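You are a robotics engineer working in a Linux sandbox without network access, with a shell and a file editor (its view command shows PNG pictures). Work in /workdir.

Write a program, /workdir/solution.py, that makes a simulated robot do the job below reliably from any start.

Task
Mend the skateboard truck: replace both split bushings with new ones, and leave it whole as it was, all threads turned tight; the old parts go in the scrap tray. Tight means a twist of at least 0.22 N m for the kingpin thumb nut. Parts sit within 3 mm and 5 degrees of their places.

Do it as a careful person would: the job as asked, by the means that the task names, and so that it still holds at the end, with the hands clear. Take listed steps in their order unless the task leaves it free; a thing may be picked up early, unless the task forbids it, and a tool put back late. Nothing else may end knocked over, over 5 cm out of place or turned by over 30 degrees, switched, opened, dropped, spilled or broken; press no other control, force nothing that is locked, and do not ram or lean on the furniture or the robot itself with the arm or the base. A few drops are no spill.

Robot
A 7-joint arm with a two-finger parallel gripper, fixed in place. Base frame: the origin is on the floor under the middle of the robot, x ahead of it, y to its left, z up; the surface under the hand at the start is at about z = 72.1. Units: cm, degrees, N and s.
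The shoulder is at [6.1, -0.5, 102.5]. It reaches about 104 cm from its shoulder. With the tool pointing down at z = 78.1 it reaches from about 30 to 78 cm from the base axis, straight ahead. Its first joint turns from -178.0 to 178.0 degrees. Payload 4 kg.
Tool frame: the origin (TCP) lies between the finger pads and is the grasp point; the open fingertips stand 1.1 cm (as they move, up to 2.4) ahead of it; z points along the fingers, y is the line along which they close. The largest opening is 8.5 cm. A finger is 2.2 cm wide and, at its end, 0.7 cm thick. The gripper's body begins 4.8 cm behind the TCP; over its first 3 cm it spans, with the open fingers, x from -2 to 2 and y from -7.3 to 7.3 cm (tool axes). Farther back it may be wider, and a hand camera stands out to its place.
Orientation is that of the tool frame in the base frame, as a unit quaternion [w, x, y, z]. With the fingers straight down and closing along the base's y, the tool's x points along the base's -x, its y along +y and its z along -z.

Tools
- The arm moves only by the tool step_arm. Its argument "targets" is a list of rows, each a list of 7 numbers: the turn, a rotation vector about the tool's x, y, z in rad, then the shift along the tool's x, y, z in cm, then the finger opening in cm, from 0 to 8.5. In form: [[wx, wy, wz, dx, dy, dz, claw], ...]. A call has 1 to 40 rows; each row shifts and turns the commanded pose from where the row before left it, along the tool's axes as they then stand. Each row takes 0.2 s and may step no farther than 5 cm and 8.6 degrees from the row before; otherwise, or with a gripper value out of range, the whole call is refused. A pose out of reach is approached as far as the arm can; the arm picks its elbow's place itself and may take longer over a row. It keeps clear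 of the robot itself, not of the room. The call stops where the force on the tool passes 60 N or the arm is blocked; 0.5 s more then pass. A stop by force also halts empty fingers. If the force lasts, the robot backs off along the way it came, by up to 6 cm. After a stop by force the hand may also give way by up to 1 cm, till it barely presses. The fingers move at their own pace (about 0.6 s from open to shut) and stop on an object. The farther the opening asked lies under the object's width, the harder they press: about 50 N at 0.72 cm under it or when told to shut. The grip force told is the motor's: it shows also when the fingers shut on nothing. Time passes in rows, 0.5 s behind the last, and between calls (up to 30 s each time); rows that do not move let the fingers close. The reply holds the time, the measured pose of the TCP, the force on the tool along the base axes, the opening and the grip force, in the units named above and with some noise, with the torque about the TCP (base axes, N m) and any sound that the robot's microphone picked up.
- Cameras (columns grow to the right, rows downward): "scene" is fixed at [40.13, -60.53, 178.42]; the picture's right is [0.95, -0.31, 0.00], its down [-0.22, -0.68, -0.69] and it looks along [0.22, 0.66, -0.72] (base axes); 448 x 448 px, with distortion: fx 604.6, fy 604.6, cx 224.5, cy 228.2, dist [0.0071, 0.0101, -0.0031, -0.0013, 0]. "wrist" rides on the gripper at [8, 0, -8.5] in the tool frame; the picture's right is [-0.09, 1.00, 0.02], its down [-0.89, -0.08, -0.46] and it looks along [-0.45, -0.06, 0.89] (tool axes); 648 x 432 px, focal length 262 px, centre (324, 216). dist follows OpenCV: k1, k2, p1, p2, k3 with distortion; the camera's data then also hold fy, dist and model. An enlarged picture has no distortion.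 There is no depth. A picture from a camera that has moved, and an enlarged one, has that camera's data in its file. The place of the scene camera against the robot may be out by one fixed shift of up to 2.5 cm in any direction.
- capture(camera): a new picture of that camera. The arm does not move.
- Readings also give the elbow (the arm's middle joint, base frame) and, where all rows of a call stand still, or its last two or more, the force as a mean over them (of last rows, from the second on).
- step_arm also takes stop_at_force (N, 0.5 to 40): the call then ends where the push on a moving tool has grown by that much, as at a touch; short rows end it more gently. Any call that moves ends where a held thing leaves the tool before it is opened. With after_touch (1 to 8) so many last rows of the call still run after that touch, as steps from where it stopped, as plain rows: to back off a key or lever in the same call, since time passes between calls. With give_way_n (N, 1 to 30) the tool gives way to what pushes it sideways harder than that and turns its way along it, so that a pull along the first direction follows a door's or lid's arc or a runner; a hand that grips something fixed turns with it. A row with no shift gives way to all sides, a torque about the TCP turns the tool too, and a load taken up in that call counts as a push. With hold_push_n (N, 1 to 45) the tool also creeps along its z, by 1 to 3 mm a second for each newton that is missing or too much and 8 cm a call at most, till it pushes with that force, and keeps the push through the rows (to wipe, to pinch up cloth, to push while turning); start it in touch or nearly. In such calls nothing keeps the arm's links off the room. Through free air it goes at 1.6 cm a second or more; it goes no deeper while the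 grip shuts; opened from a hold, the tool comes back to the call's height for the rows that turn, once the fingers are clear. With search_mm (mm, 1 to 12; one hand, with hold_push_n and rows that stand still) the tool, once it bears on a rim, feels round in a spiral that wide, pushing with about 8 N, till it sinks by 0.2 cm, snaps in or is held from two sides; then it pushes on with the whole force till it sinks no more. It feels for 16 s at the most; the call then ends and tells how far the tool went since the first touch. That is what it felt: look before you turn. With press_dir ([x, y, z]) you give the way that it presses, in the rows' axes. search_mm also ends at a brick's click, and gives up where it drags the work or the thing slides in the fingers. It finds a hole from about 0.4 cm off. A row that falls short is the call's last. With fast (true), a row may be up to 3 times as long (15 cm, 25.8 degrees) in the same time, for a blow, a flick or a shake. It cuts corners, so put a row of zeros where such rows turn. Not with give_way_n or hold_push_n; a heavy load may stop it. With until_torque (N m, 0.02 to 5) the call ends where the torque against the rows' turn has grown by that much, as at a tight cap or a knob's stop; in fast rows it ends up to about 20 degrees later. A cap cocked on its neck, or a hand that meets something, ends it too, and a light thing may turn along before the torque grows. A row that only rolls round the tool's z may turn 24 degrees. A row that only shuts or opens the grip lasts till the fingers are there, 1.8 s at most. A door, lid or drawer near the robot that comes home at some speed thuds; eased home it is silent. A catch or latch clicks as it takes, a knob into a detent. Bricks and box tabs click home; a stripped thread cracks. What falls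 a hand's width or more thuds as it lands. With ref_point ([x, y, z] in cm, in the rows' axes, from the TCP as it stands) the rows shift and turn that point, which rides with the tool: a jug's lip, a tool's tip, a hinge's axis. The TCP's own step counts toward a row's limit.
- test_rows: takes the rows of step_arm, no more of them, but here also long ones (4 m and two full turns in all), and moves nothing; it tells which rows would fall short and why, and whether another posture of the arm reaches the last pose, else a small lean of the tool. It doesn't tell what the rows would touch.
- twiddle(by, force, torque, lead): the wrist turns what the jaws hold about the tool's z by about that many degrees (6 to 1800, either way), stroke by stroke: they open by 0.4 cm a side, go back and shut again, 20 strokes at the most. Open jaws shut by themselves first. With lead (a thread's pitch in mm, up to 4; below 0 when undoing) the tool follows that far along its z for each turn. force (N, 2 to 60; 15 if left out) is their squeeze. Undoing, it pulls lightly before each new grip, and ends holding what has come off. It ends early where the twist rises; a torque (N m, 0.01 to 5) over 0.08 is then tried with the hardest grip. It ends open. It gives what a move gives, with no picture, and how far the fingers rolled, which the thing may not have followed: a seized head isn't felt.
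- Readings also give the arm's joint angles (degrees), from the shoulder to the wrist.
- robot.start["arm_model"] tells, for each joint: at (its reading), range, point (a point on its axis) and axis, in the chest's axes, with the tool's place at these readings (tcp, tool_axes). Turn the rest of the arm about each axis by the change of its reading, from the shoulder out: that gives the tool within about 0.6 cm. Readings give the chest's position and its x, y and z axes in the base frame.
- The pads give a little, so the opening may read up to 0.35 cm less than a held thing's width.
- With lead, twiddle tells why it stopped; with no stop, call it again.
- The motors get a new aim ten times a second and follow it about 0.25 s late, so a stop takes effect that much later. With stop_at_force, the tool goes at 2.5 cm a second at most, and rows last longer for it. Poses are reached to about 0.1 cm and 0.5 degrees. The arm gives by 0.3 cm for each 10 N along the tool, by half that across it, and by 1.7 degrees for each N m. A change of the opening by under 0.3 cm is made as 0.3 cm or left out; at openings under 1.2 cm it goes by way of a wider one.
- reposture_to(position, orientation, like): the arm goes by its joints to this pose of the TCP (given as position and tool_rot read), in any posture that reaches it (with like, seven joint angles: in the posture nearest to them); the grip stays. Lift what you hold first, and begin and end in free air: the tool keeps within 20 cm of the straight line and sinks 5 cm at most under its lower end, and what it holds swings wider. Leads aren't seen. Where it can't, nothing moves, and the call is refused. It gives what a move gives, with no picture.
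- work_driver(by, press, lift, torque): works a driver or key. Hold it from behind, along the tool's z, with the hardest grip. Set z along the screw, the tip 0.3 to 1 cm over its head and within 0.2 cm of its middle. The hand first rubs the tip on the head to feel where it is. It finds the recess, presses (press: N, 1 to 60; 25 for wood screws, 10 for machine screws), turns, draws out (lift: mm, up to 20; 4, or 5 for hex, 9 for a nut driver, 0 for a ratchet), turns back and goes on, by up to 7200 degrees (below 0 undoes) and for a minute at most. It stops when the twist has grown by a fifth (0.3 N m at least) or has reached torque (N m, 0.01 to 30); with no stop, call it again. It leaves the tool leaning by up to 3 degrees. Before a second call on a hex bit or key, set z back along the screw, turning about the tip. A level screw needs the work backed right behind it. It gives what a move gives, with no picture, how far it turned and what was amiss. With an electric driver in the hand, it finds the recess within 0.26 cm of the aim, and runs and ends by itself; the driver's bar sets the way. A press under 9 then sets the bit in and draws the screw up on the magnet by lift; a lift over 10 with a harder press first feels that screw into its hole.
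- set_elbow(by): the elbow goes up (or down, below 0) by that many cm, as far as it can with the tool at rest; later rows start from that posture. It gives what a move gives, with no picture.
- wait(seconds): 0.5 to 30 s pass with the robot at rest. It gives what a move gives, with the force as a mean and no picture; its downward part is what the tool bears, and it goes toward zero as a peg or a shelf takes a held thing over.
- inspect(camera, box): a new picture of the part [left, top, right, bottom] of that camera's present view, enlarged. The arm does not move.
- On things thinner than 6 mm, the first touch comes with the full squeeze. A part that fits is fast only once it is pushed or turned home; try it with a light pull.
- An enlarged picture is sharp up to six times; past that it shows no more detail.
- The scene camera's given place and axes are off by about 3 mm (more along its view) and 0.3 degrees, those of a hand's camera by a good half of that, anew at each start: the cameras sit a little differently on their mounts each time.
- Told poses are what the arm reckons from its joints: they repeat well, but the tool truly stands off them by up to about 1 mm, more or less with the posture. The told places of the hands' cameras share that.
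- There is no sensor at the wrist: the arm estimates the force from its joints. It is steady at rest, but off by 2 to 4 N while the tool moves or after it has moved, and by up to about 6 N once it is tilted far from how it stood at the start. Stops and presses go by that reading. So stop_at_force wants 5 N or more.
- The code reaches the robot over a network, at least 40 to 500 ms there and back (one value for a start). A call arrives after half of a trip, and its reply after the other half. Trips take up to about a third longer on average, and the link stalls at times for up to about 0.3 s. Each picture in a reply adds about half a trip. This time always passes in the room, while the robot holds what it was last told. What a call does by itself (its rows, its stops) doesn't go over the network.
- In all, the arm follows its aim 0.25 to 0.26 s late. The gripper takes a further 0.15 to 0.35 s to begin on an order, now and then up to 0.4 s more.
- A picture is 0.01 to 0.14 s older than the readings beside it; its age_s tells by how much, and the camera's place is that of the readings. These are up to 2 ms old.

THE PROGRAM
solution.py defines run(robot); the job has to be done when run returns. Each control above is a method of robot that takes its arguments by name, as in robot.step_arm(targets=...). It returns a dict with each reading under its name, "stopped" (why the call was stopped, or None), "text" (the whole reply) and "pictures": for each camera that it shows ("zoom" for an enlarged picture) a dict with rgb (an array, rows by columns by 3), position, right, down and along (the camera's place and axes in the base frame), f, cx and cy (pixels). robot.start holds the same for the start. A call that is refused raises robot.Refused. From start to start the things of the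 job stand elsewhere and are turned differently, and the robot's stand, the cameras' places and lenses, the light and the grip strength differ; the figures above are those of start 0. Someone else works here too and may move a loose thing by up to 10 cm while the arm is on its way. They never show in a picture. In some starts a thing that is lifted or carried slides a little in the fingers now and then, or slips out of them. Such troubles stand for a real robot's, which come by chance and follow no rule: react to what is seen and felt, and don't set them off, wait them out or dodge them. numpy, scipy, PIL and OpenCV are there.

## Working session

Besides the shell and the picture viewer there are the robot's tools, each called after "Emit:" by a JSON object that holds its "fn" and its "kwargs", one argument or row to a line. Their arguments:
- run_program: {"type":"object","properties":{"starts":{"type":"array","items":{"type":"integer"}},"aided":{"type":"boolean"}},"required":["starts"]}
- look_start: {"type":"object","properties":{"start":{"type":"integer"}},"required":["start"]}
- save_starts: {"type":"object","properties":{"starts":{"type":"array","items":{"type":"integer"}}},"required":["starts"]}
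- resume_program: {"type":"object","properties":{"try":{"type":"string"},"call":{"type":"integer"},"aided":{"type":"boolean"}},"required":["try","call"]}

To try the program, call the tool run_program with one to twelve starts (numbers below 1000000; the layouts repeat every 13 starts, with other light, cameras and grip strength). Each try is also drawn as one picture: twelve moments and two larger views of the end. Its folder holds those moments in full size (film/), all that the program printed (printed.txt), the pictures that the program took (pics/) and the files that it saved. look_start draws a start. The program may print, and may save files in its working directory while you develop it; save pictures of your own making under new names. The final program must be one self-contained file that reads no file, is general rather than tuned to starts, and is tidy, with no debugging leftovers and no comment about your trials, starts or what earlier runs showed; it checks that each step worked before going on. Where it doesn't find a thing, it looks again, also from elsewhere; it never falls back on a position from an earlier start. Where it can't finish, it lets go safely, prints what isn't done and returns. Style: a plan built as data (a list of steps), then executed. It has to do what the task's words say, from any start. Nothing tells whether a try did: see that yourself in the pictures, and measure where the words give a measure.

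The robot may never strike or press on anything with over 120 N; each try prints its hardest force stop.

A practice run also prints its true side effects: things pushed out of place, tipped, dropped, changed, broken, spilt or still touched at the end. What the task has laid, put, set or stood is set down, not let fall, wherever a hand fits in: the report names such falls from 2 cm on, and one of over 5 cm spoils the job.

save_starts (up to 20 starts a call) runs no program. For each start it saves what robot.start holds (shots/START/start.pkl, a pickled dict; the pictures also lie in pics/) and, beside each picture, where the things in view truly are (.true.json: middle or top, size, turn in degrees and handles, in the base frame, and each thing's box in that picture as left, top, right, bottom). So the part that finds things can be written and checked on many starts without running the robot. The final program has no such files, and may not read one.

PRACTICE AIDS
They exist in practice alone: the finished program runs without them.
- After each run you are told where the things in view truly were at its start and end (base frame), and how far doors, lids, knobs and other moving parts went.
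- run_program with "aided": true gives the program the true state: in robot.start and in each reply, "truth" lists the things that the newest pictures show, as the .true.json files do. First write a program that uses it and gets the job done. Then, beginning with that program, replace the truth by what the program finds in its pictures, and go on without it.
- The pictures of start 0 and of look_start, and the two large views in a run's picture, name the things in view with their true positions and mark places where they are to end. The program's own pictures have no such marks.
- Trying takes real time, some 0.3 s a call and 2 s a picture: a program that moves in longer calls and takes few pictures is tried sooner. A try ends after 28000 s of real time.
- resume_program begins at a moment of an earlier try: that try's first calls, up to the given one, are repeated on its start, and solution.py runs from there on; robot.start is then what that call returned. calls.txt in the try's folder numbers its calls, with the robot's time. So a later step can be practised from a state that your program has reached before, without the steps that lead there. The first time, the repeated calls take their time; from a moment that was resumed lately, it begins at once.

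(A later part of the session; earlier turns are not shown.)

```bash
        """Turn the nut between the fingers. Gives the reply; unless it came off, the hand is back in place."""
        reply = self.arm.call("twiddle", by=by, lead=float(np.sign(by)) * PITCH_MM, **options)
        if self.arm.squeeze < 5:
            self.arm.opening = NUT.opened
            self.arm.settle(self.best_grasp(nut))
            ensure(self.glimpse(nut), "the nut is no longer on the kingpin")
            self.arm.settle(self.best_grasp(nut))
        return reply

    def unscrew(self, nut):
        for _ in range(6):
            nut_in_hand = self.arm.tool.inverse() @ nut.pose
            self.twiddle(nut, -720, force=40)
            if self.arm.squeeze >= 5:
                nut.pose = self.arm.tool @ nut_in_hand
                return
        raise Setback("the nut does not come off")

    def take(self, thing):
        """Grip a part and lift it clear of the kingpin, or of what it lies on."""
        arm, kind = self.arm, thing.kind
        if self.held is thing:
            return
        self.straddle(thing)
        if kind is NUT and self.on_pin(thing):
            self.unscrew(thing)
        arm.set_opening(kind.closed)
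        ensure(abs(arm.gap - kind.width) < 0.25 * kind.width and arm.squeeze > 5, "the fingers missed it")
        self.held, self.grip = thing, kind.regarded(thing.pose.inverse() @ arm.tool)
        lift = PIN_TOP + 0.6 - self.bore(thing)[2] if self.on_pin(thing) else 1.0
        ensure(not arm.feel(arm.tool + lift * UP, 40, stride=0.3), "it is stuck")
        self.see_grip()

    def see_grip(self):
        """See how the part sits in the fingers now."""
        kind, pose, tool = self.held.kind, self.held_pose(), self.arm.tool
        ensure(self.is_holding(), "it slipped out of the fingers")
        picture = self.look(self.held, pose.p, kind.radius + 1)
        spins = [pose @ Pose(R=turn(UP, yaw)) for yaw in (range(0, 72, 18) if kind is NUT else [0])]
        score, seen = match(kind, spins, [picture], 0.3, NEAR)
        if score < SURE + 0.15 or np.linalg.norm(seen.p - pose.p) > 0.15:
            slips = [tool @ Pose(depth * UP, turn(EY, angle)) @ tool.inverse()
                     for depth in (0, 0.4, 0.8) for angle in range(-42, 43, 7)]
            score, seen = best_first([(score, seen), match(kind, [slip @ spin for slip in slips for spin in spins],
                                                           [picture], 1.2, FREE)])[0]
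        if score > SURE:
            self.grip = kind.regarded(seen.inverse() @ tool)
        self.held.pose = self.held_pose()
        return score > SURE

    def is_holding(self):
        return bool(self.held) and self.arm.squeeze > 5 and self.arm.gap > self.held.kind.closed + 0.25

    def let_go(self):
        thing, arm = self.held, self.arm
        thing.pose, self.held = self.held_pose(), None
        arm.set_opening(thing.kind.opened)
        arm.move(self.hover(thing, arm.tool), stride=0.8, rest=2)

    def best_release(self, spots, headings, margin):
        """The tool's pose for setting the held part down on one of the spots, the first ones being preferred."""
        kind, in_hand = self.held.kind, self.grip.inverse()
        options = []
        for heading, lean in itertools.product(headings, range(-45, 46, 3)):
            pose = Pose(R=pointing_down(heading) @ turn(kind.grip.R[0], lean) @ in_hand.R)
            tilt = 0 if kind is OLD_BUSHING else angle_between(pose.R @ kind.rests[0][0][2], UP)
            pose += -kind.bottom(pose) * UP
            options += [(abs(lean) / 20 + tilt / 5 + np.linalg.norm(spot - spots[0]) / 5, pose + spot) for spot in spots]
        wide, narrow, hand = self.relief(margin), self.relief(0.8), hand_points(kind.width, kind.opened)
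        for pose, in cheapest_first(options):
            release = pose @ self.grip
            if wide.clearance(pose.at(kind.points)) > -0.2 and self.arm.strain(release) < np.inf:
                lift = max(0.1 - narrow.clearance(release.at(hand)), 0)
                if lift < 0.8:
                    return release + lift * UP
        raise Setback("there is no free place for it in reach")

    def set_down(self, release, floor):
        """Lower the held part till it stands, let go and see where it lies."""
        thing = self.held
        touched = self.arm.feel(release + -0.7 * UP, 7)
        ensure(touched and self.arm.tool.p[2] < release.p[2] + 0.9, "it did not come to stand where it should")
        self.let_go()
        if not self.glimpse(thing, thing.kind.lying(level(thing.pose.p) + floor * UP)):
            self.find(thing)

    def lay_aside(self, thing):
        """Lay a part on the free strip of table between the board and the robot."""
        self.take(thing)
        first = (-19, -1, TABLE) if thing.kind is HANGER else (-17, -17, TABLE)
        spots = self.truck.at([first, *corners(range(-25, -14, 2), range(-30, 14, 2), (TABLE,))])
        headings = heading_of(self.truck.R[:, 0]) + np.array([90, 270])
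        self.travel(self.best_release(spots, headings, 2.5) + 2 * UP)
        self.see_grip()
        release = self.best_release(spots, headings, 2.5)
        self.travel(release + 1.2 * UP)
        self.set_down(release, self.table)

    def scrap(self, thing):
        """Set a part down in the scrap tray, after a last look at the tray."""
        self.take(thing)
        tray = self.things["scrap tray"]
        for _ in range(3):
            planned, floor = tray.pose, self.table + TRAY_FLOOR
            spots = level(tray.pose.at([(0, 0, 0), *corners(range(-4, 5), range(-2, 3), (0,))])) + floor * UP
            release = self.best_release(spots, self.arm.inward(tray.pose.p) + np.array([0, -30, 30]), 1)
            self.travel(release + 5 * UP)
            if not self.glimpse(tray):
                self.find(tray)
            elif np.linalg.norm(tray.pose.p - planned.p) < 0.6:
                self.set_down(release, floor)
                return
            for other in self.others(thing):
                if other.kind is OLD_BUSHING and not self.on_pin(other):
                    self.find(other)
        raise Setback("the scrap tray does not lie still")

    def fit(self, thing):
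        """Put a part over the kingpin. One that is held the wrong way is first laid down and taken anew."""
        arm, kind = self.arm, thing.kind
        self.take(thing)
        seat = self.truck @ thing.seat + (THREAD_START if kind is NUT else 0) * UP
        above = seat + (self.truck.p[2] + PIN_TOP + 0.5 - seat.at(kind.bore)[2]) * UP
        for _ in range(3):
            if not kind.suits_fitting(self.grip):
                break
            self.travel(above @ self.grip)
            if not self.see_grip() or not kind.suits_fitting(self.grip):
                break
            arm.settle(above @ self.grip)
            if self.lower_onto(seat):
                self.let_go()
                ensure(self.glimpse(thing), "it is not to be seen on its seat")
                return
            arm.move(arm.tool + (above.p - self.held_pose().p)[2] * UP, stride=0.4)
        self.lay_aside(thing)

    def lower_onto(self, seat):
        """Lower the held part down the kingpin, feeling for the hole if need be. Tells whether it got to the seat."""
        arm = self.arm
        for push in (8, 20, 38):
            arm.feel(arm.tool + ((seat.p - self.held_pose().p)[2] - 0.04 * push - 0.2) * UP, push)
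            if self.held_pose().p[2] < seat.p[2] + 0.2:
                return True
            if self.held_pose().at(self.held.kind.bore)[2] > self.truck.p[2] + PIN_TOP - 0.3:
                if push > 8:
                    break
                arm.step(np.zeros((10, 6)), hold_push_n=8, search_mm=3)
        return False

    def tighten(self, nut):
        """Screw the nut down till it takes the full twist twice running."""
        arm = self.arm
        while not self.is_seated(nut):
            self.fit(nut)
        self.straddle(nut)
        for _ in range(8):
            if self.rise(nut) > THREAD_START - 0.12:
                arm.set_opening(NUT.closed)
                arm.step(np.zeros((8, 6)), hold_push_n=8)
            reply = self.twiddle(nut, 720, force=25, torque=TIGHT_NM)
            if "torque asked" in (reply["stopped"] or "") and abs(reply["fingers rolled"]) < 15:
                if self.rise(nut) < 0.15:
                    self.tight = True
                    break
                self.fit(nut)
                raise Setback("the nut bound above its seat")
        arm.move(self.hover(nut, arm.tool))

    def take_stock(self, thing):
        """Find a thing that is not where it was, and the trays if they have moved with it."""
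        was = thing.pose.p
        self.find(thing)
        for other in self.others(thing):
            if not self.on_pin(other) and np.linalg.norm(level(other.pose.p - was)) < 8 + thing.kind.radius:
                self.check_on(other)

    def check_on(self, thing):
        self.travel(self.arm.vantage(thing.pose.p, 24) or self.arm.tool)
        if not self.glimpse(thing):
            self.find(thing)

    def check_scrapped(self, thing):
        if not self.held:
            self.check_on(thing)
        if not self.is_scrapped(thing):
            self.scrap(thing)

    def free_hand(self):
        """After a setback: keep a part that hangs free in the fingers; else open them and draw back."""
        arm = self.arm
        if self.held:
            self.held.pose = self.held_pose()
            if self.is_holding() and not self.on_pin(self.held):
                arm.feel(arm.tool + UP, 20)
                self.see_grip()
                return
            self.held = None
        if arm.squeeze > 5 and arm.gap > 0.5:
            arm.set_opening(min(arm.gap + 1.2, 8.5))
        if arm.tool.p[2] < self.table + 17:
            arm.feel(arm.tool + -3 * arm.tool.z, 20, stride=0.5)

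    def withdraw(self, _):
        self.travel(self.arm.vantage(self.truck.at((-10, 0, 0)), 32) or self.arm.tool + 8 * UP)

    def is_aside(self, thing):
        return not self.held and thing.kind.bottom(thing.pose) < self.table + 0.8

    def is_scrapped(self, thing):
        return not self.held and np.all(np.abs(self.things["scrap tray"].pose.local(thing.pose.p)) < (6.4, 4.9, 3))

    def is_seated(self, thing):
        if self.held or not self.on_pin(thing):
            return False
        amiss = self.truck.local(thing.pose.p) - thing.seat.p
        if thing.kind is NUT:
            return amiss[2] < THREAD_START + 0.25
        return np.linalg.norm(amiss) < 0.25 and (thing.kind is not HANGER or angle_between(thing.pose.z, UP) < 4)
E
cat > src/h_plan.py <<'E'


# ---------------------------------------------------------------- the plan

ATTEMPTS = 8

# Each step: what it is, the thing, the action and its goal. A step without a goal raises a Setback if it fails.
PLAN = [
    ("find the truck with the split bushings", None, Job.find_truck, None),
    ("measure the truck", "nut", Job.measure_truck, None),
    ("find the scrap tray", "scrap tray", Job.find, None),
    ("find the spares tray", "spares tray", Job.find, None),
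    ("find a new bushing", "new lower", Job.find, None),
    ("find a second new bushing", "new upper", Job.find, None),
    ("undo the thumb nut and lay it aside", "nut", Job.lay_aside, Job.is_aside),
    ("scrap the upper split bushing", "old upper", Job.scrap, Job.is_scrapped),
    ("lift off the hanger and lay it aside", "hanger", Job.lay_aside, Job.is_aside),
    ("scrap the lower split bushing", "old lower", Job.scrap, Job.is_scrapped),
    ("fit the new lower bushing", "new lower", Job.fit, Job.is_seated),
    ("fit the hanger", "hanger", Job.fit, Job.is_seated),
    ("fit the new upper bushing", "new upper", Job.fit, Job.is_seated),
    ("set the thumb nut on the thread", "nut", Job.fit, Job.is_seated),
    ("turn the thumb nut tight", "nut", Job.tighten, lambda job, nut: job.tight),
    ("check on the scrap tray", "scrap tray", Job.check_on, None),
    ("check that the upper split bushing lies in it", "old upper", Job.check_scrapped, Job.is_scrapped),
    ("check that the lower split bushing lies in it", "old lower", Job.check_scrapped, Job.is_scrapped),
    ("take the hand away", None, Job.withdraw, None),
]


def carry_out(job, text, name, action, goal):
    """Repeat a step till its goal is met, taking stock after each setback. Tells whether it was met."""
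    thing, upset = job.things.get(name), False
    for _ in range(ATTEMPTS if goal else 2):
        try:
            if upset:
                job.free_hand()
                if goal and not job.held:
                    job.take_stock(thing)
            if not (upset and goal and goal(job, thing)):
                action(job, thing)
            if not goal or goal(job, thing):
                return True
            upset = False
        except (Setback, job.arm.robot.Refused) as trouble:
            print(f"Setback ({text}): {trouble}")
            upset = True
    return False


def give_up(job):
    """Set down what is held and get the hand clear, as far as that can be done."""
    for action in (job.free_hand, lambda: job.held and job.lay_aside(job.held), lambda: job.truck and job.withdraw(None)):
        try:
            action()
        except (Setback, job.arm.robot.Refused) as trouble:
            print(f"Setback (stopping): {trouble}")


def run(robot):
    job = Job(robot)
    for index, step in enumerate(PLAN):
        if not carry_out(job, *step):
            give_up(job)
            print("Not done: " + "; ".join(text for text, *_ in PLAN[index:]))
            return
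    print("Done: both bushings are replaced, the nut is tight and the old ones lie in the scrap tray.")
E
python3 - <<'E'
s=open('/workdir/src/c_parts.py').read()
s=s.replace('''    def lying(self, spot):''','''    def turned(self, pose):
        return [pose.turned(turn(UP, yaw)) for yaw in self.rests[0][1]]

    def lying(self, spot):''')
open('/workdir/src/c_parts.py','w').write(s)
E
cat > dev/t_job.py <<'E'
import builtins, time, traceback
_log = open('log.txt', 'w')
_out = builtins.print
def print(*a):
    t = ' '.join(str(x) for x in a)
    _log.write(t + '\n'); _log.flush()
    if t.startswith(('Setback', 'Done', 'Not done', '!')): _out(t[:170])
NAMES = {id(v): k for k, v in list(globals().items()) if isinstance(v, Kind)}
TNAME = dict(NUT='thumb', HANGER='hanger', OLD_BUSHING='split', NEW_BUSHING='barrel', SCRAP_TRAY='scrap tray', SPARES_TRAY='spares', TRUCK='thumb')
_match, _carry = match, carry_out
JOB = [None]
def match(kind, guesses, pictures, radius, slack):
    s, p = _match(kind, guesses, pictures, radius, slack)
    who = traceback.extract_stack()[-2].name
    T = [t for t in truth(TNAME[NAMES[id(kind)]]) if 'centre' in t]
    t = min(T, key=lambda t: np.linalg.norm(t['centre'] - p.p)) if T else None
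    job = JOB[0]
    rel = ('hand ' + show(kind.regarded(p.inverse() @ job.arm.tool))) if who == 'see_grip' else ('truck ' + show(job.truck.inverse() @ p)) if job and job.truck else ''
    print('  M', who, NAMES[id(kind)], [q.n for q in pictures], '%.2f' % s, show(p), '|', rel, '| err %s y%s t%s' % (p.p - t['centre'], t['yaw'], t['tilt']) if t else '')
    pickle.dump((who, NAMES[id(kind)], [q.n for q in pictures], s, p.p, p.R), open('fits.pkl', 'ab'))
    return s, p
def state(job):
    P = lambda p: p and (p.p, p.R)
    return dict(truck=P(job.truck), shift=job.arm.camera_shift, things={k: P(t.pose) for k, t in job.things.items()}, mount=P(job.arm.mount))
def restore(job, s):
    job.place_truck(Pose(*s['truck'])); job.arm.camera_shift = np.array(s['shift'])
    for k, p in s['things'].items(): job.things[k].pose = p and Pose(*p)
def carry_out(job, text, *a):
    JOB[0] = job
    print('STEP', text, 'call', job.arm.robot.n)
    pickle.dump((text, job.arm.robot.n, state(job)), open('states.pkl', 'ab'))
    ok = _carry(job, text, *a)
    if 'measure' in text: print('TRUCK', show(job.truck), job.arm.camera_shift)
    return ok
_run = run
def run(robot):
    _run(_Spy(robot))
E
dev/build.sh dev/t_log.py dev/t_job.py; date
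```

```text
1249 solution.py
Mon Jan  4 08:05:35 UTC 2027
```

Emit:
{"fn": "run_program", "kwargs": {
  "starts": [0,6,9],
  "aided": true
}}

```text
start 0: the program ran to its end; ended at 587 s after 179 calls; force stops 0; side effects: none; picture: runs/016_start0/film.png
truly, at the start (base frame, cm): barrel bushing middle [58.9, 24.2, 73.2], turned 16.0 degrees; wheeled truck hanger middle [73.2, 5.1, 82.7], turned -91.0 degrees; barrel bushing middle [57.0, 19.6, 73.2], turned -124.0 degrees; kingpin thumb nut middle [73.1, 2.9, 84.7], turned -91.0 degrees; split bushing middle [73.1, 2.9, 83.1], turned -91.0 degrees; scrap tray inside top [80.8, 26.8, 72.5], turned -75.0 degrees; spares tray middle [58.2, 20.1, 72.7], turned -93.0 degrees
truly, at the end (base frame, cm): barrel bushing middle [58.9, 24.2, 73.2], turned 16.0 degrees; wheeled truck hanger middle [50.9, -0.6, 74.5], turned -1.0 degrees; barrel bushing middle [57.0, 19.6, 73.2], turned -124.0 degrees; kingpin thumb nut middle [55.8, -12.7, 73.1], turned -92.0 degrees; split bushing middle [51.8, -16.6, 72.8], turned -91.0 degrees; split bushing middle [81.0, 27.0, 73.2], turned 18.0 degrees; scrap tray inside top [80.8, 26.8, 72.5], turned -75.0 degrees; spares tray middle [58.2, 20.1, 72.7], turned -93.0 degrees; scrap tray middle [80.8, 26.8, 73.6], turned -75.0 degrees
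Setback (scrap the lower split bushing): there is no free place for it in reach
Setback (scrap the lower split bushing): there is no free place for it in reach
Setback (scrap the lower split bushing): there is no free place for it in reach
Setback (scrap the lower split bushing): there is no free place for it in reach
Setback (scrap the lower split bushing): there is no free place for it in reach
Setback (scrap the lower split bushing): there is no free place for it in reach
Setback (scrap the lower split bushing): there is no free place for it in reach
Setback (scrap the lower split bushing): there is no free place for it in reach
Not done: scrap the lower split bushing; fit the new lower bushing; fit the hanger; fit the new upper bushing; set the thumb nut on the thread; turn the thumb nut tight;

start 6: the program ran to its end; ended at 106 s after 54 calls; force stops 0; side effects: none; picture: runs/016_start6/film.png
truly, at the start (base frame, cm): barrel bushing middle [31.0, 56.8, 72.2], turned -59.0 degrees; wheeled truck hanger middle [50.2, 50.7, 81.7], turned -46.0 degrees; barrel bushing middle [35.4, 54.2, 72.2], turned 65.0 degrees; kingpin thumb nut middle [51.8, 49.1, 83.7], turned -46.0 degrees; split bushing middle [51.8, 49.1, 80.0], turned -46.0 degrees; split bushing middle [51.8, 49.1, 82.0], turned -46.0 degrees; scrap tray inside top [39.7, 74.1, 71.5], turned -40.0 degrees
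truly, at the end (base frame, cm): barrel bushing middle [31.0, 56.8, 72.2], turned -59.0 degrees; wheeled truck hanger middle [50.2, 50.7, 81.7], turned -46.0 degrees; barrel bushing middle [35.4, 54.2, 72.2], turned 65.0 degrees; kingpin thumb nut middle [51.8, 49.1, 83.7], turned -46.0 degrees; split bushing middle [51.8, 49.1, 80.0], turned -46.0 degrees; split bushing middle [51.8, 49.1, 82.0], turned -46.0 degrees; scrap tray inside top [39.7, 74.1, 71.5], turned -40.0 degrees; spares tray middle [33.7, 57.7, 71.7], turned -44.0 degrees; scrap tray middle [39.7, 74.1, 72.6], turned -40.0 degrees
Setback (find a second new bushing): something was in the hand's way
Setback (find a second new bushing): something was in the hand's way
Not done: find a second new bushing; undo the thumb nut and lay it aside; scrap the upper split bushing; lift off the hanger and lay it aside; scrap the lower split bushi

start 9: the program ran to its end; ended at 631 s after 187 calls; force stops 0; side effects: none; picture: runs/016_start9/film.png
truly, at the start (base frame, cm): barrel bushing middle [57.1, 43.9, 72.3], turned 72.0 degrees; wheeled truck hanger middle [71.8, 21.3, 81.8], turned -85.0 degrees; barrel bushing middle [59.1, 37.2, 72.3], turned 126.0 degrees; kingpin thumb nut middle [72.0, 19.2, 83.9], turned -85.0 degrees; split bushing middle [72.0, 19.2, 80.2], turned -85.0 degrees; split bushing middle [72.0, 19.2, 82.2], turned -85.0 degrees; scrap tray inside top [76.8, 51.0, 71.6], turned -99.0 degrees
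truly, at the end (base frame, cm): barrel bushing middle [57.1, 43.9, 72.3], turned 72.0 degrees; wheeled truck hanger middle [54.1, 16.4, 73.7], turned 4.0 degrees; barrel bushing middle [59.1, 37.2, 72.3], turned 126.0 degrees; kingpin thumb nut middle [56.5, 1.7, 72.2], turned -85.0 degrees; split bushing middle [53.0, -2.6, 71.9], turned -85.0 degrees; split bushing middle [77.1, 51.4, 72.3], turned 34.0 degrees; scrap tray inside top [76.9, 51.1, 71.6], turned -99.0 degrees; spares tray middle [59.2, 40.9, 71.8], turned -46.0 degrees
Setback (scrap the lower split bushing): it did not come to stand where it should
Setback (scrap the lower split bushing): it did not come to stand where it should
Setback (scrap the lower split bushing): it did not come to stand where it should
Setback (scrap the lower split bushing): it did not come to stand where it should
Setback (scrap the lower split bushing): it did not come to stand where it should
Setback (scrap the lower split bushing): it did not come to stand where it should
Setback (scrap the lower split bushing): it did not come to stand where it should
Setback (scrap the lower split bushing): it did not come to stand where it should
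Not done: scrap the lower split bushing; fit the new lower bushing; fit the hanger; fit the new upper bushing; set the thumb nut on the thread; turn the thumb nut tight;
```

```bash
cd /workdir && ls && ls dev src && cat src/a_head.py src/b_shapes.py src/c_parts.py
```

```text
__pycache__
data
dev
pics
runs
shots
solution.py
src
start0
dev:
base.py
build.sh
fit_h.py
fit_n.py
lib.py
mont.py
ortho.py
t_collect.py
t_job.py
t_log.py
vis.py

src:
a_head.py
b_shapes.py
c_parts.py
d_vision.py
e_arm.py
f_bench.py
g_job.py
h_plan.py
"""Replace both split bushings of a skateboard truck.

The parts are found in the wrist camera's pictures by fitting their outlines, also while they are held.
Lengths are in cm, angles in degrees and forces in N; places are in the base frame unless said otherwise.
"""
import itertools

import cv2
import numpy as np
from numpy.lib.stride_tricks import sliding_window_view
from scipy.spatial import ConvexHull
from scipy.spatial.transform import Rotation

# ---------------------------------------------------------------- geometry

EX, EY, UP = np.eye(3)


def turn(axis, angle):
    return Rotation.from_rotvec(np.radians(angle) * np.asarray(axis, float)).as_matrix()


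def rotvec(R):
    return Rotation.from_matrix(R).as_rotvec()


def unit(v):
    return v / np.maximum(np.linalg.norm(v, axis=-1, keepdims=True), 1e-9)


def level(v):
    return v * [1, 1, 0]


def way(heading):
    return turn(UP, heading)[:, 0]


def heading_of(v):
    return np.degrees(np.arctan2(v[1], v[0]))


def wrap(angle):
    return (angle + 180) % 360 - 180


def angle_between(a, b):
    return np.degrees(np.arctan2(np.linalg.norm(np.cross(a, b)), a @ b))


def swing(a, b, share=1.0):
    """The shortest turn from direction a to direction b, or a share of it."""
    return turn(unit(np.cross(a, b)), share * angle_between(a, b))


def pointing_down(heading, lean=0.0):
    """The tool downward, its camera looking toward the heading. A lean turns the camera's view steeper."""
    return turn(UP, heading) @ turn(EY, 180 + lean)


class Pose:
    def __init__(self, p=(0, 0, 0), R=np.eye(3)):
        self.p, self.R = np.array(p, float), np.array(R, float)

    def __matmul__(self, other):
        return Pose(self.at(other.p), self.R @ other.R)

    def __add__(self, shift):
        return Pose(self.p + shift, self.R)

    def at(self, local):
        return np.asarray(local, float) @ self.R.T + self.p

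    def local(self, points):
        return (points - self.p) @ self.R

    def inverse(self):
        return Pose(-self.p @ self.R, self.R.T)

    def turned(self, R):
        return Pose(self.p, R @ self.R)

    @property
    def z(self):
        return self.R[:, 2]


def corners(xs, ys, zs):
    return np.array(list(itertools.product(xs, ys, zs)), float)



# ---------------------------------------------------------------- shapes

AROUND = np.linspace(0, 2 * np.pi, 60, endpoint=False)


def ring(height, radius, lobes=0.0, depth=None, shift=(0, 0)):
    """A cross-section: a circle, a five-lobed curve or an ellipse."""
    wave = lobes * np.cos(5 * AROUND)
    return np.stack([shift[0] + (radius + wave) * np.cos(AROUND),
                     shift[1] + ((depth or radius) + wave) * np.sin(AROUND), np.full_like(AROUND, height)], -1)


def oblong(height, length, width, corner):
    """A cross-section: a rectangle with round corners."""
    half = np.array([length, width]) / 2
    square = np.c_[np.cos(AROUND), np.sin(AROUND)]
    outline = half * square / np.abs(square).max(1, keepdims=True)
    core = outline.clip(corner - half, half - corner)
    return np.c_[core + corner * unit(outline - core), np.full_like(AROUND, height)]


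def hull_planes(points):
    return np.unique(ConvexHull(points).equations.round(4), axis=0)


def path_inside(planes, points, eye):
    """How far each line from a point to the eye runs inside a convex body."""
    slope = unit(eye - points) @ planes[:, :3].T
    slope[np.abs(slope) < 1e-9] = 1e-9
    crossing = -(points @ planes[:, :3].T + planes[:, 3]) / slope
    return np.where(slope > 0, crossing, 1e9).min(1) - np.where(slope < 0, crossing, 0).max(1).clip(0)


class Solid:
    """A nearly convex body, spanned by rings. If it is sharp, each ring shows as an edge."""

    def __init__(self, rings, place=Pose(), sharp=True):
        self.rings, self.sharp = place.at(np.array(rings)), sharp
        self.axis = unit(self.rings[-1].mean(0) - self.rings[0].mean(0))
        self.points = self.rings[:, ::3].reshape(-1, 3)
        self.tangents = unit(np.roll(self.rings, -1, 1) - np.roll(self.rings, 1, 1))
        self.normals = unit(np.cross(self.tangents[1:] + self.tangents[:-1], np.diff(self.rings, axis=0)))
        self.planes = hull_planes(self.points)

    def edges(self, eye):
        """Points and directions of the rims and flanks that face the eye."""
        facing = np.sum(self.normals * (eye - self.rings[1:]), -1)
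        front = np.vstack([(self.rings[0] - eye) @ self.axis, facing, (eye - self.rings[-1]) @ self.axis]) > 0
        rims = (front[1:] | front[:-1]) & self.sharp
        points, tangents = [self.rings[rims]], [self.tangents[rims]]
        for i, j in np.argwhere(facing * np.roll(facing, 1, 1) < 0):
            share = facing[i, j] / (facing[i, j] - facing[i, j - 1])
            a, b = (1 - share) * self.rings[i:i + 2, j] + share * self.rings[i:i + 2, j - 1]
            count = int(np.linalg.norm(b - a) / 0.14)
            points.append(np.linspace(a, b, count + 2)[1:-1])
            tangents.append(np.tile(unit(b - a), (count, 1)))
        return np.vstack(points), np.vstack(tangents)


def fingertip(gap):
    """How far the fingertips stand ahead of the TCP."""
    return 2.4 - 5.7 + np.sqrt(5.7 ** 2 - (gap / 2 - 0.63) ** 2)


def finger_pieces(gap):
    """Corner points of the pads, their backs and their links, in the tool frame."""
    tip, inner = fingertip(gap), gap / 2
    pad = corners((-1.1, 1.1), (inner, inner + 0.7), (tip - 3.75, tip))
    back = corners((-0.8, 0.8), (inner + 0.7, inner + 1.4), (tip - 4.5, tip - 0.9))
    link = np.vstack([corners((-1.5, 1.5), (inner + 0.1, inner + 2.2), (tip - 3.9,)),
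                      corners((-2, 2), (0.9, 5.0 + 0.27 * gap), (-7.8,)),
                      corners((-2, 2), (3.9 + 0.4 * gap,), (-4.8,))])
    return [piece * [1, side, 1] for side in (1, -1) for piece in (pad, back, link)]


def hand_points(*gaps):
    """Points all over the wrist, its cameras and the fingers at these openings, in the tool frame."""
    pieces = [corners((-4, 4), (-4.5, 4.5), (-7, -31)), corners((4, 10.5), (-4.5, 4.5), (-7, -12)),
              corners((-7.5, 9.5), (-4.5, 4.5), (-10, -22))]
    pieces += [piece for gap in gaps for piece in finger_pieces(gap)]
    return np.unique(np.vstack([np.linspace(p[:, None], p[None], 7).reshape(-1, 3) for p in pieces]).round(2), axis=0)


# ---------------------------------------------------------------- what the things look like


class Kind:
    """A sort of thing, round its middle.

    paint are points that show its colour (hue from, hue to, saturation from, saturation to); grain is the number
    of pixels to the cm that it is searched at; rests are the ways it can lie, each with the turns worth trying.
    """

    def __init__(self, solids, paint, colour, grain, rests):
        self.solids, self.paint, self.colour, self.grain, self.rests = solids, np.vstack(paint), colour, grain, rests
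        self.points = np.vstack([solid.points for solid in solids])
        self.radius = np.linalg.norm(self.points, axis=1).max()
        self.blocks = [solid.points for solid in solids]

    def bottom(self, pose):
        return pose.at(self.points)[:, 2].min()

    def turned(self, pose):
        return [pose.turned(turn(UP, yaw)) for yaw in self.rests[0][1]]

    def lying(self, spot):
        """All the poses in which it may lie on a spot."""
        poses = [Pose(R=turn(UP, yaw) @ rest) for rest, yaws in self.rests for yaw in yaws]
        return [pose + (spot - self.bottom(pose) * UP) for pose in poses]


class Tray(Kind):
    def __init__(self, length, width, height, taper, colour):
        rings = [oblong(0, length - taper, width - taper, 1), oblong(height, length, width, 1.1),
                 oblong(height, length - 0.5, width - 0.5, 0.9)]
        super().__init__([Solid(rings)], [oblong(height, length - 2, width - 2, 1)], colour, 4,
                         [(UPRIGHT, range(0, 180, 6))])
        wall = np.stack([rings[1], oblong(height, length - 1.2, width - 1.2, 1)], 1)
        self.blocks = [oblong(TRAY_FLOOR, length, width, 1), *np.concatenate([wall, np.roll(wall, 1, 0)], 1)]


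class Part(Kind):
    """A kind that goes on the kingpin.

    bore is the foot of its hole; twins are the turns that leave it alike; grip is the tool's pose for fitting it,
    which may also be turned by the yaws; width is the fingers' gap on it; opened and closed are openings to ask for.
    """

    def __init__(self, *looks, bore, twins, grip, yaws, width, opened, closed):
        super().__init__(*looks)
        self.bore, self.twins, self.grip = np.array(bore), np.array(twins), grip
        self.width, self.opened, self.closed = width, opened, closed
        self.grips = [Pose(R=turn(UP, yaw) @ turn(EX, lean)) @ grip for yaw in yaws for lean in range(0, 360, 15)]

    def regarded(self, grip):
        """The same grip on that twin of the part on which it is most like the grip for fitting."""
        return Pose(R=self.twins[np.einsum("nij,jk,ik->n", self.twins, grip.R, self.grip.R).argmax()]) @ grip

    def suits_fitting(self, grip):
        amiss = self.grip.inverse() @ self.regarded(grip)
        return np.degrees(np.linalg.norm(rotvec(amiss.R))) < 10


def bushing(colour):
    profile = [(-0.7, 0.62), (-0.7, 1.1), (-0.6, 1.2), (0.6, 1.2), (0.7, 1.1), (0.7, 0.62)]
    return Part([Solid([ring(*corner) for corner in profile])], [ring(-0.7, 0.87), ring(0, 1.2), ring(0.7, 0.87)],
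                colour, 16, [(UPRIGHT, [0]), (turn(EY, 90), range(0, 180, 15))],
                bore=(0, 0, -0.7), twins=SPINS + [turn(EX, 180) @ spin for spin in SPINS],
                grip=Pose((0, 0, 1.85), pointing_down(90)), yaws=range(0, 360, 15), width=2.3, opened=3.9, closed=1.7)


def thumb_nut():
    washer = [(-0.965, 0.53), (-0.965, 1.3), (-0.81, 1.3), (-0.81, 0.9)]
    knob = [(-0.565, 0.9), (-0.565, 1.439, 0.064), (-0.405, 1.575, 0.072), (0.775, 1.575, 0.072),
            (0.935, 1.439, 0.064), (0.965, 0.846), (0.965, 0.593)]
    return Part([Solid([ring(*corner) for corner in profile]) for profile in (washer, knob)],
                [ring(0.2, 1.6), ring(0.95, 1.15)], BLUE, 14,
                [(UPRIGHT, range(0, 72, 18)), (turn(EY, -90), range(0, 360, 15)), (turn(EY, 180), range(0, 72, 24))],
                bore=(0, 0, -0.965), twins=SPINS,
                grip=Pose((0, 0, 1.55), pointing_down(90)), yaws=range(0, 360, 15), width=3.13, opened=4.8, closed=0)


def hanger():
    axle = Pose(R=np.column_stack([EY, UP, EX]))
    eye = [(-0.6, 0.63), (-0.6, 1.67), (-0.54, 1.73), (-0.06, 1.73), (0, 1.67), (0, 0.63)]
    wheel = [(-1.815, 1.576), (-1.815, 2.5), (-1.415, 2.907), (1.415, 2.907), (1.815, 2.5), (1.815, 1.576)]
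    half = [(7, 0.68, 0.68, (0, 0)), (4.2, 0.87, 0.86, (0, -0.09)), (1.5, 1.64, 1.21, (-0.09, -0.37))]
    sections = [(-x, *rest) for x, *rest in half] + [(0, 1.75, 1.25, (-0.11, -0.4))] + half[::-1]
    body = [ring(x, width, depth=height, shift=shift) for x, width, height, shift in sections]
    solids = [Solid([ring(*corner) for corner in eye], Pose((0, -3.205, -0.547))),
              Solid([ring(-3.3, 0.45), ring(-1.4, 0.55)], Pose((0, 1.2, 0)), sharp=False),
              *(Solid([ring(x + middle, r) for x, r in wheel], axle) for middle in (-8.625, 8.625)),
              *(Solid(piece, axle, sharp=False) for piece in (body[:2], body[1:-1], body[-2:]))]
    return Part(solids, [axle.at(section) for section in body[1:-1]], GREY, 5,
                [(turn(EX, roll), range(0, 360, 6)) for roll in (17, -59, 140)],
                bore=(0, -3.205, -1.147), twins=[UPRIGHT],
                grip=Pose((-2.95, 0, 0.35), pointing_down(180)), yaws=(0, 180), width=2.9, opened=4.1, closed=0)


BLUE, GREEN, BROWN, RED = (172, 245, 0.35, 1), (75, 155, 0.2, 1), (-15, 55, 0.25, 1), (-25, 22, 0.45, 1)
GREY = (0, 360, 0, 0.4)
UPRIGHT, SPINS, TRAY_FLOOR = np.eye(3), [turn(UP, yaw) for yaw in range(0, 360, 3)], 0.4
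OLD_BUSHING, NEW_BUSHING, NUT, HANGER = bushing(BROWN), bushing(GREEN), thumb_nut(), hanger()
SCRAP_TRAY, SPARES_TRAY = Tray(14, 11, 2.95, 0.3, RED), Tray(15, 10, 1.2, 0.7, GREY)

# The truck's frame: its origin is the foot of the kingpin, x runs along the axle, y from the kingpin to the axle.
TABLE, DECK, THREAD_START, PIN_TOP = -8.23, -2.5, 0.9, 4.8
LOWER_SEAT, HANGER_SEAT = Pose((0, 0, 0.7)), Pose((0, 3.205, 2.547))
UPPER_SEAT, NUT_SEAT = Pose((0, 0, 2.7)), Pose((0, 0, 4.365))
KINGPIN = [Solid([ring(0, 0.48), ring(PIN_TOP, 0.48)])]
TRUCK = Kind([Solid(s.rings, seat, s.sharp) for kind, seat in ((HANGER, HANGER_SEAT), (NUT, NUT_SEAT))
              for s in kind.solids], [NUT_SEAT.at(NUT.paint), ring(DECK, 3, shift=(3, -6))], BLUE, 5,
             [(UPRIGHT, range(0, 360, 5))])
FIXTURES = {
    "deck": oblong(DECK, 19.4, 66, 9.6) - 17.5 * EY,
    "strap": corners((-10.6, 10.6), (-22.2, -19), (DECK + 0.4,)),
    "feet of the strap": corners((-13.5, 13.5), (-22.2, -19), (TABLE + 0.8,)),
    "baseplate": corners((-2.9, 2.9), (-2.3, 6.3), (-1.2,)),
    "pivot cup": ring(0, 1.2, shift=(0, 4.4)),
    "kingpin": ring(PIN_TOP, 1.1),
    "other truck": corners((-10.6, 10.6), (-37, -28), (5.5,)),
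    **{f"leaflet at {z}": corners((13 + 0.36 * z, 40), (-30, 36), (TABLE + z + 1,)) for z in range(4, 27)},
}
```

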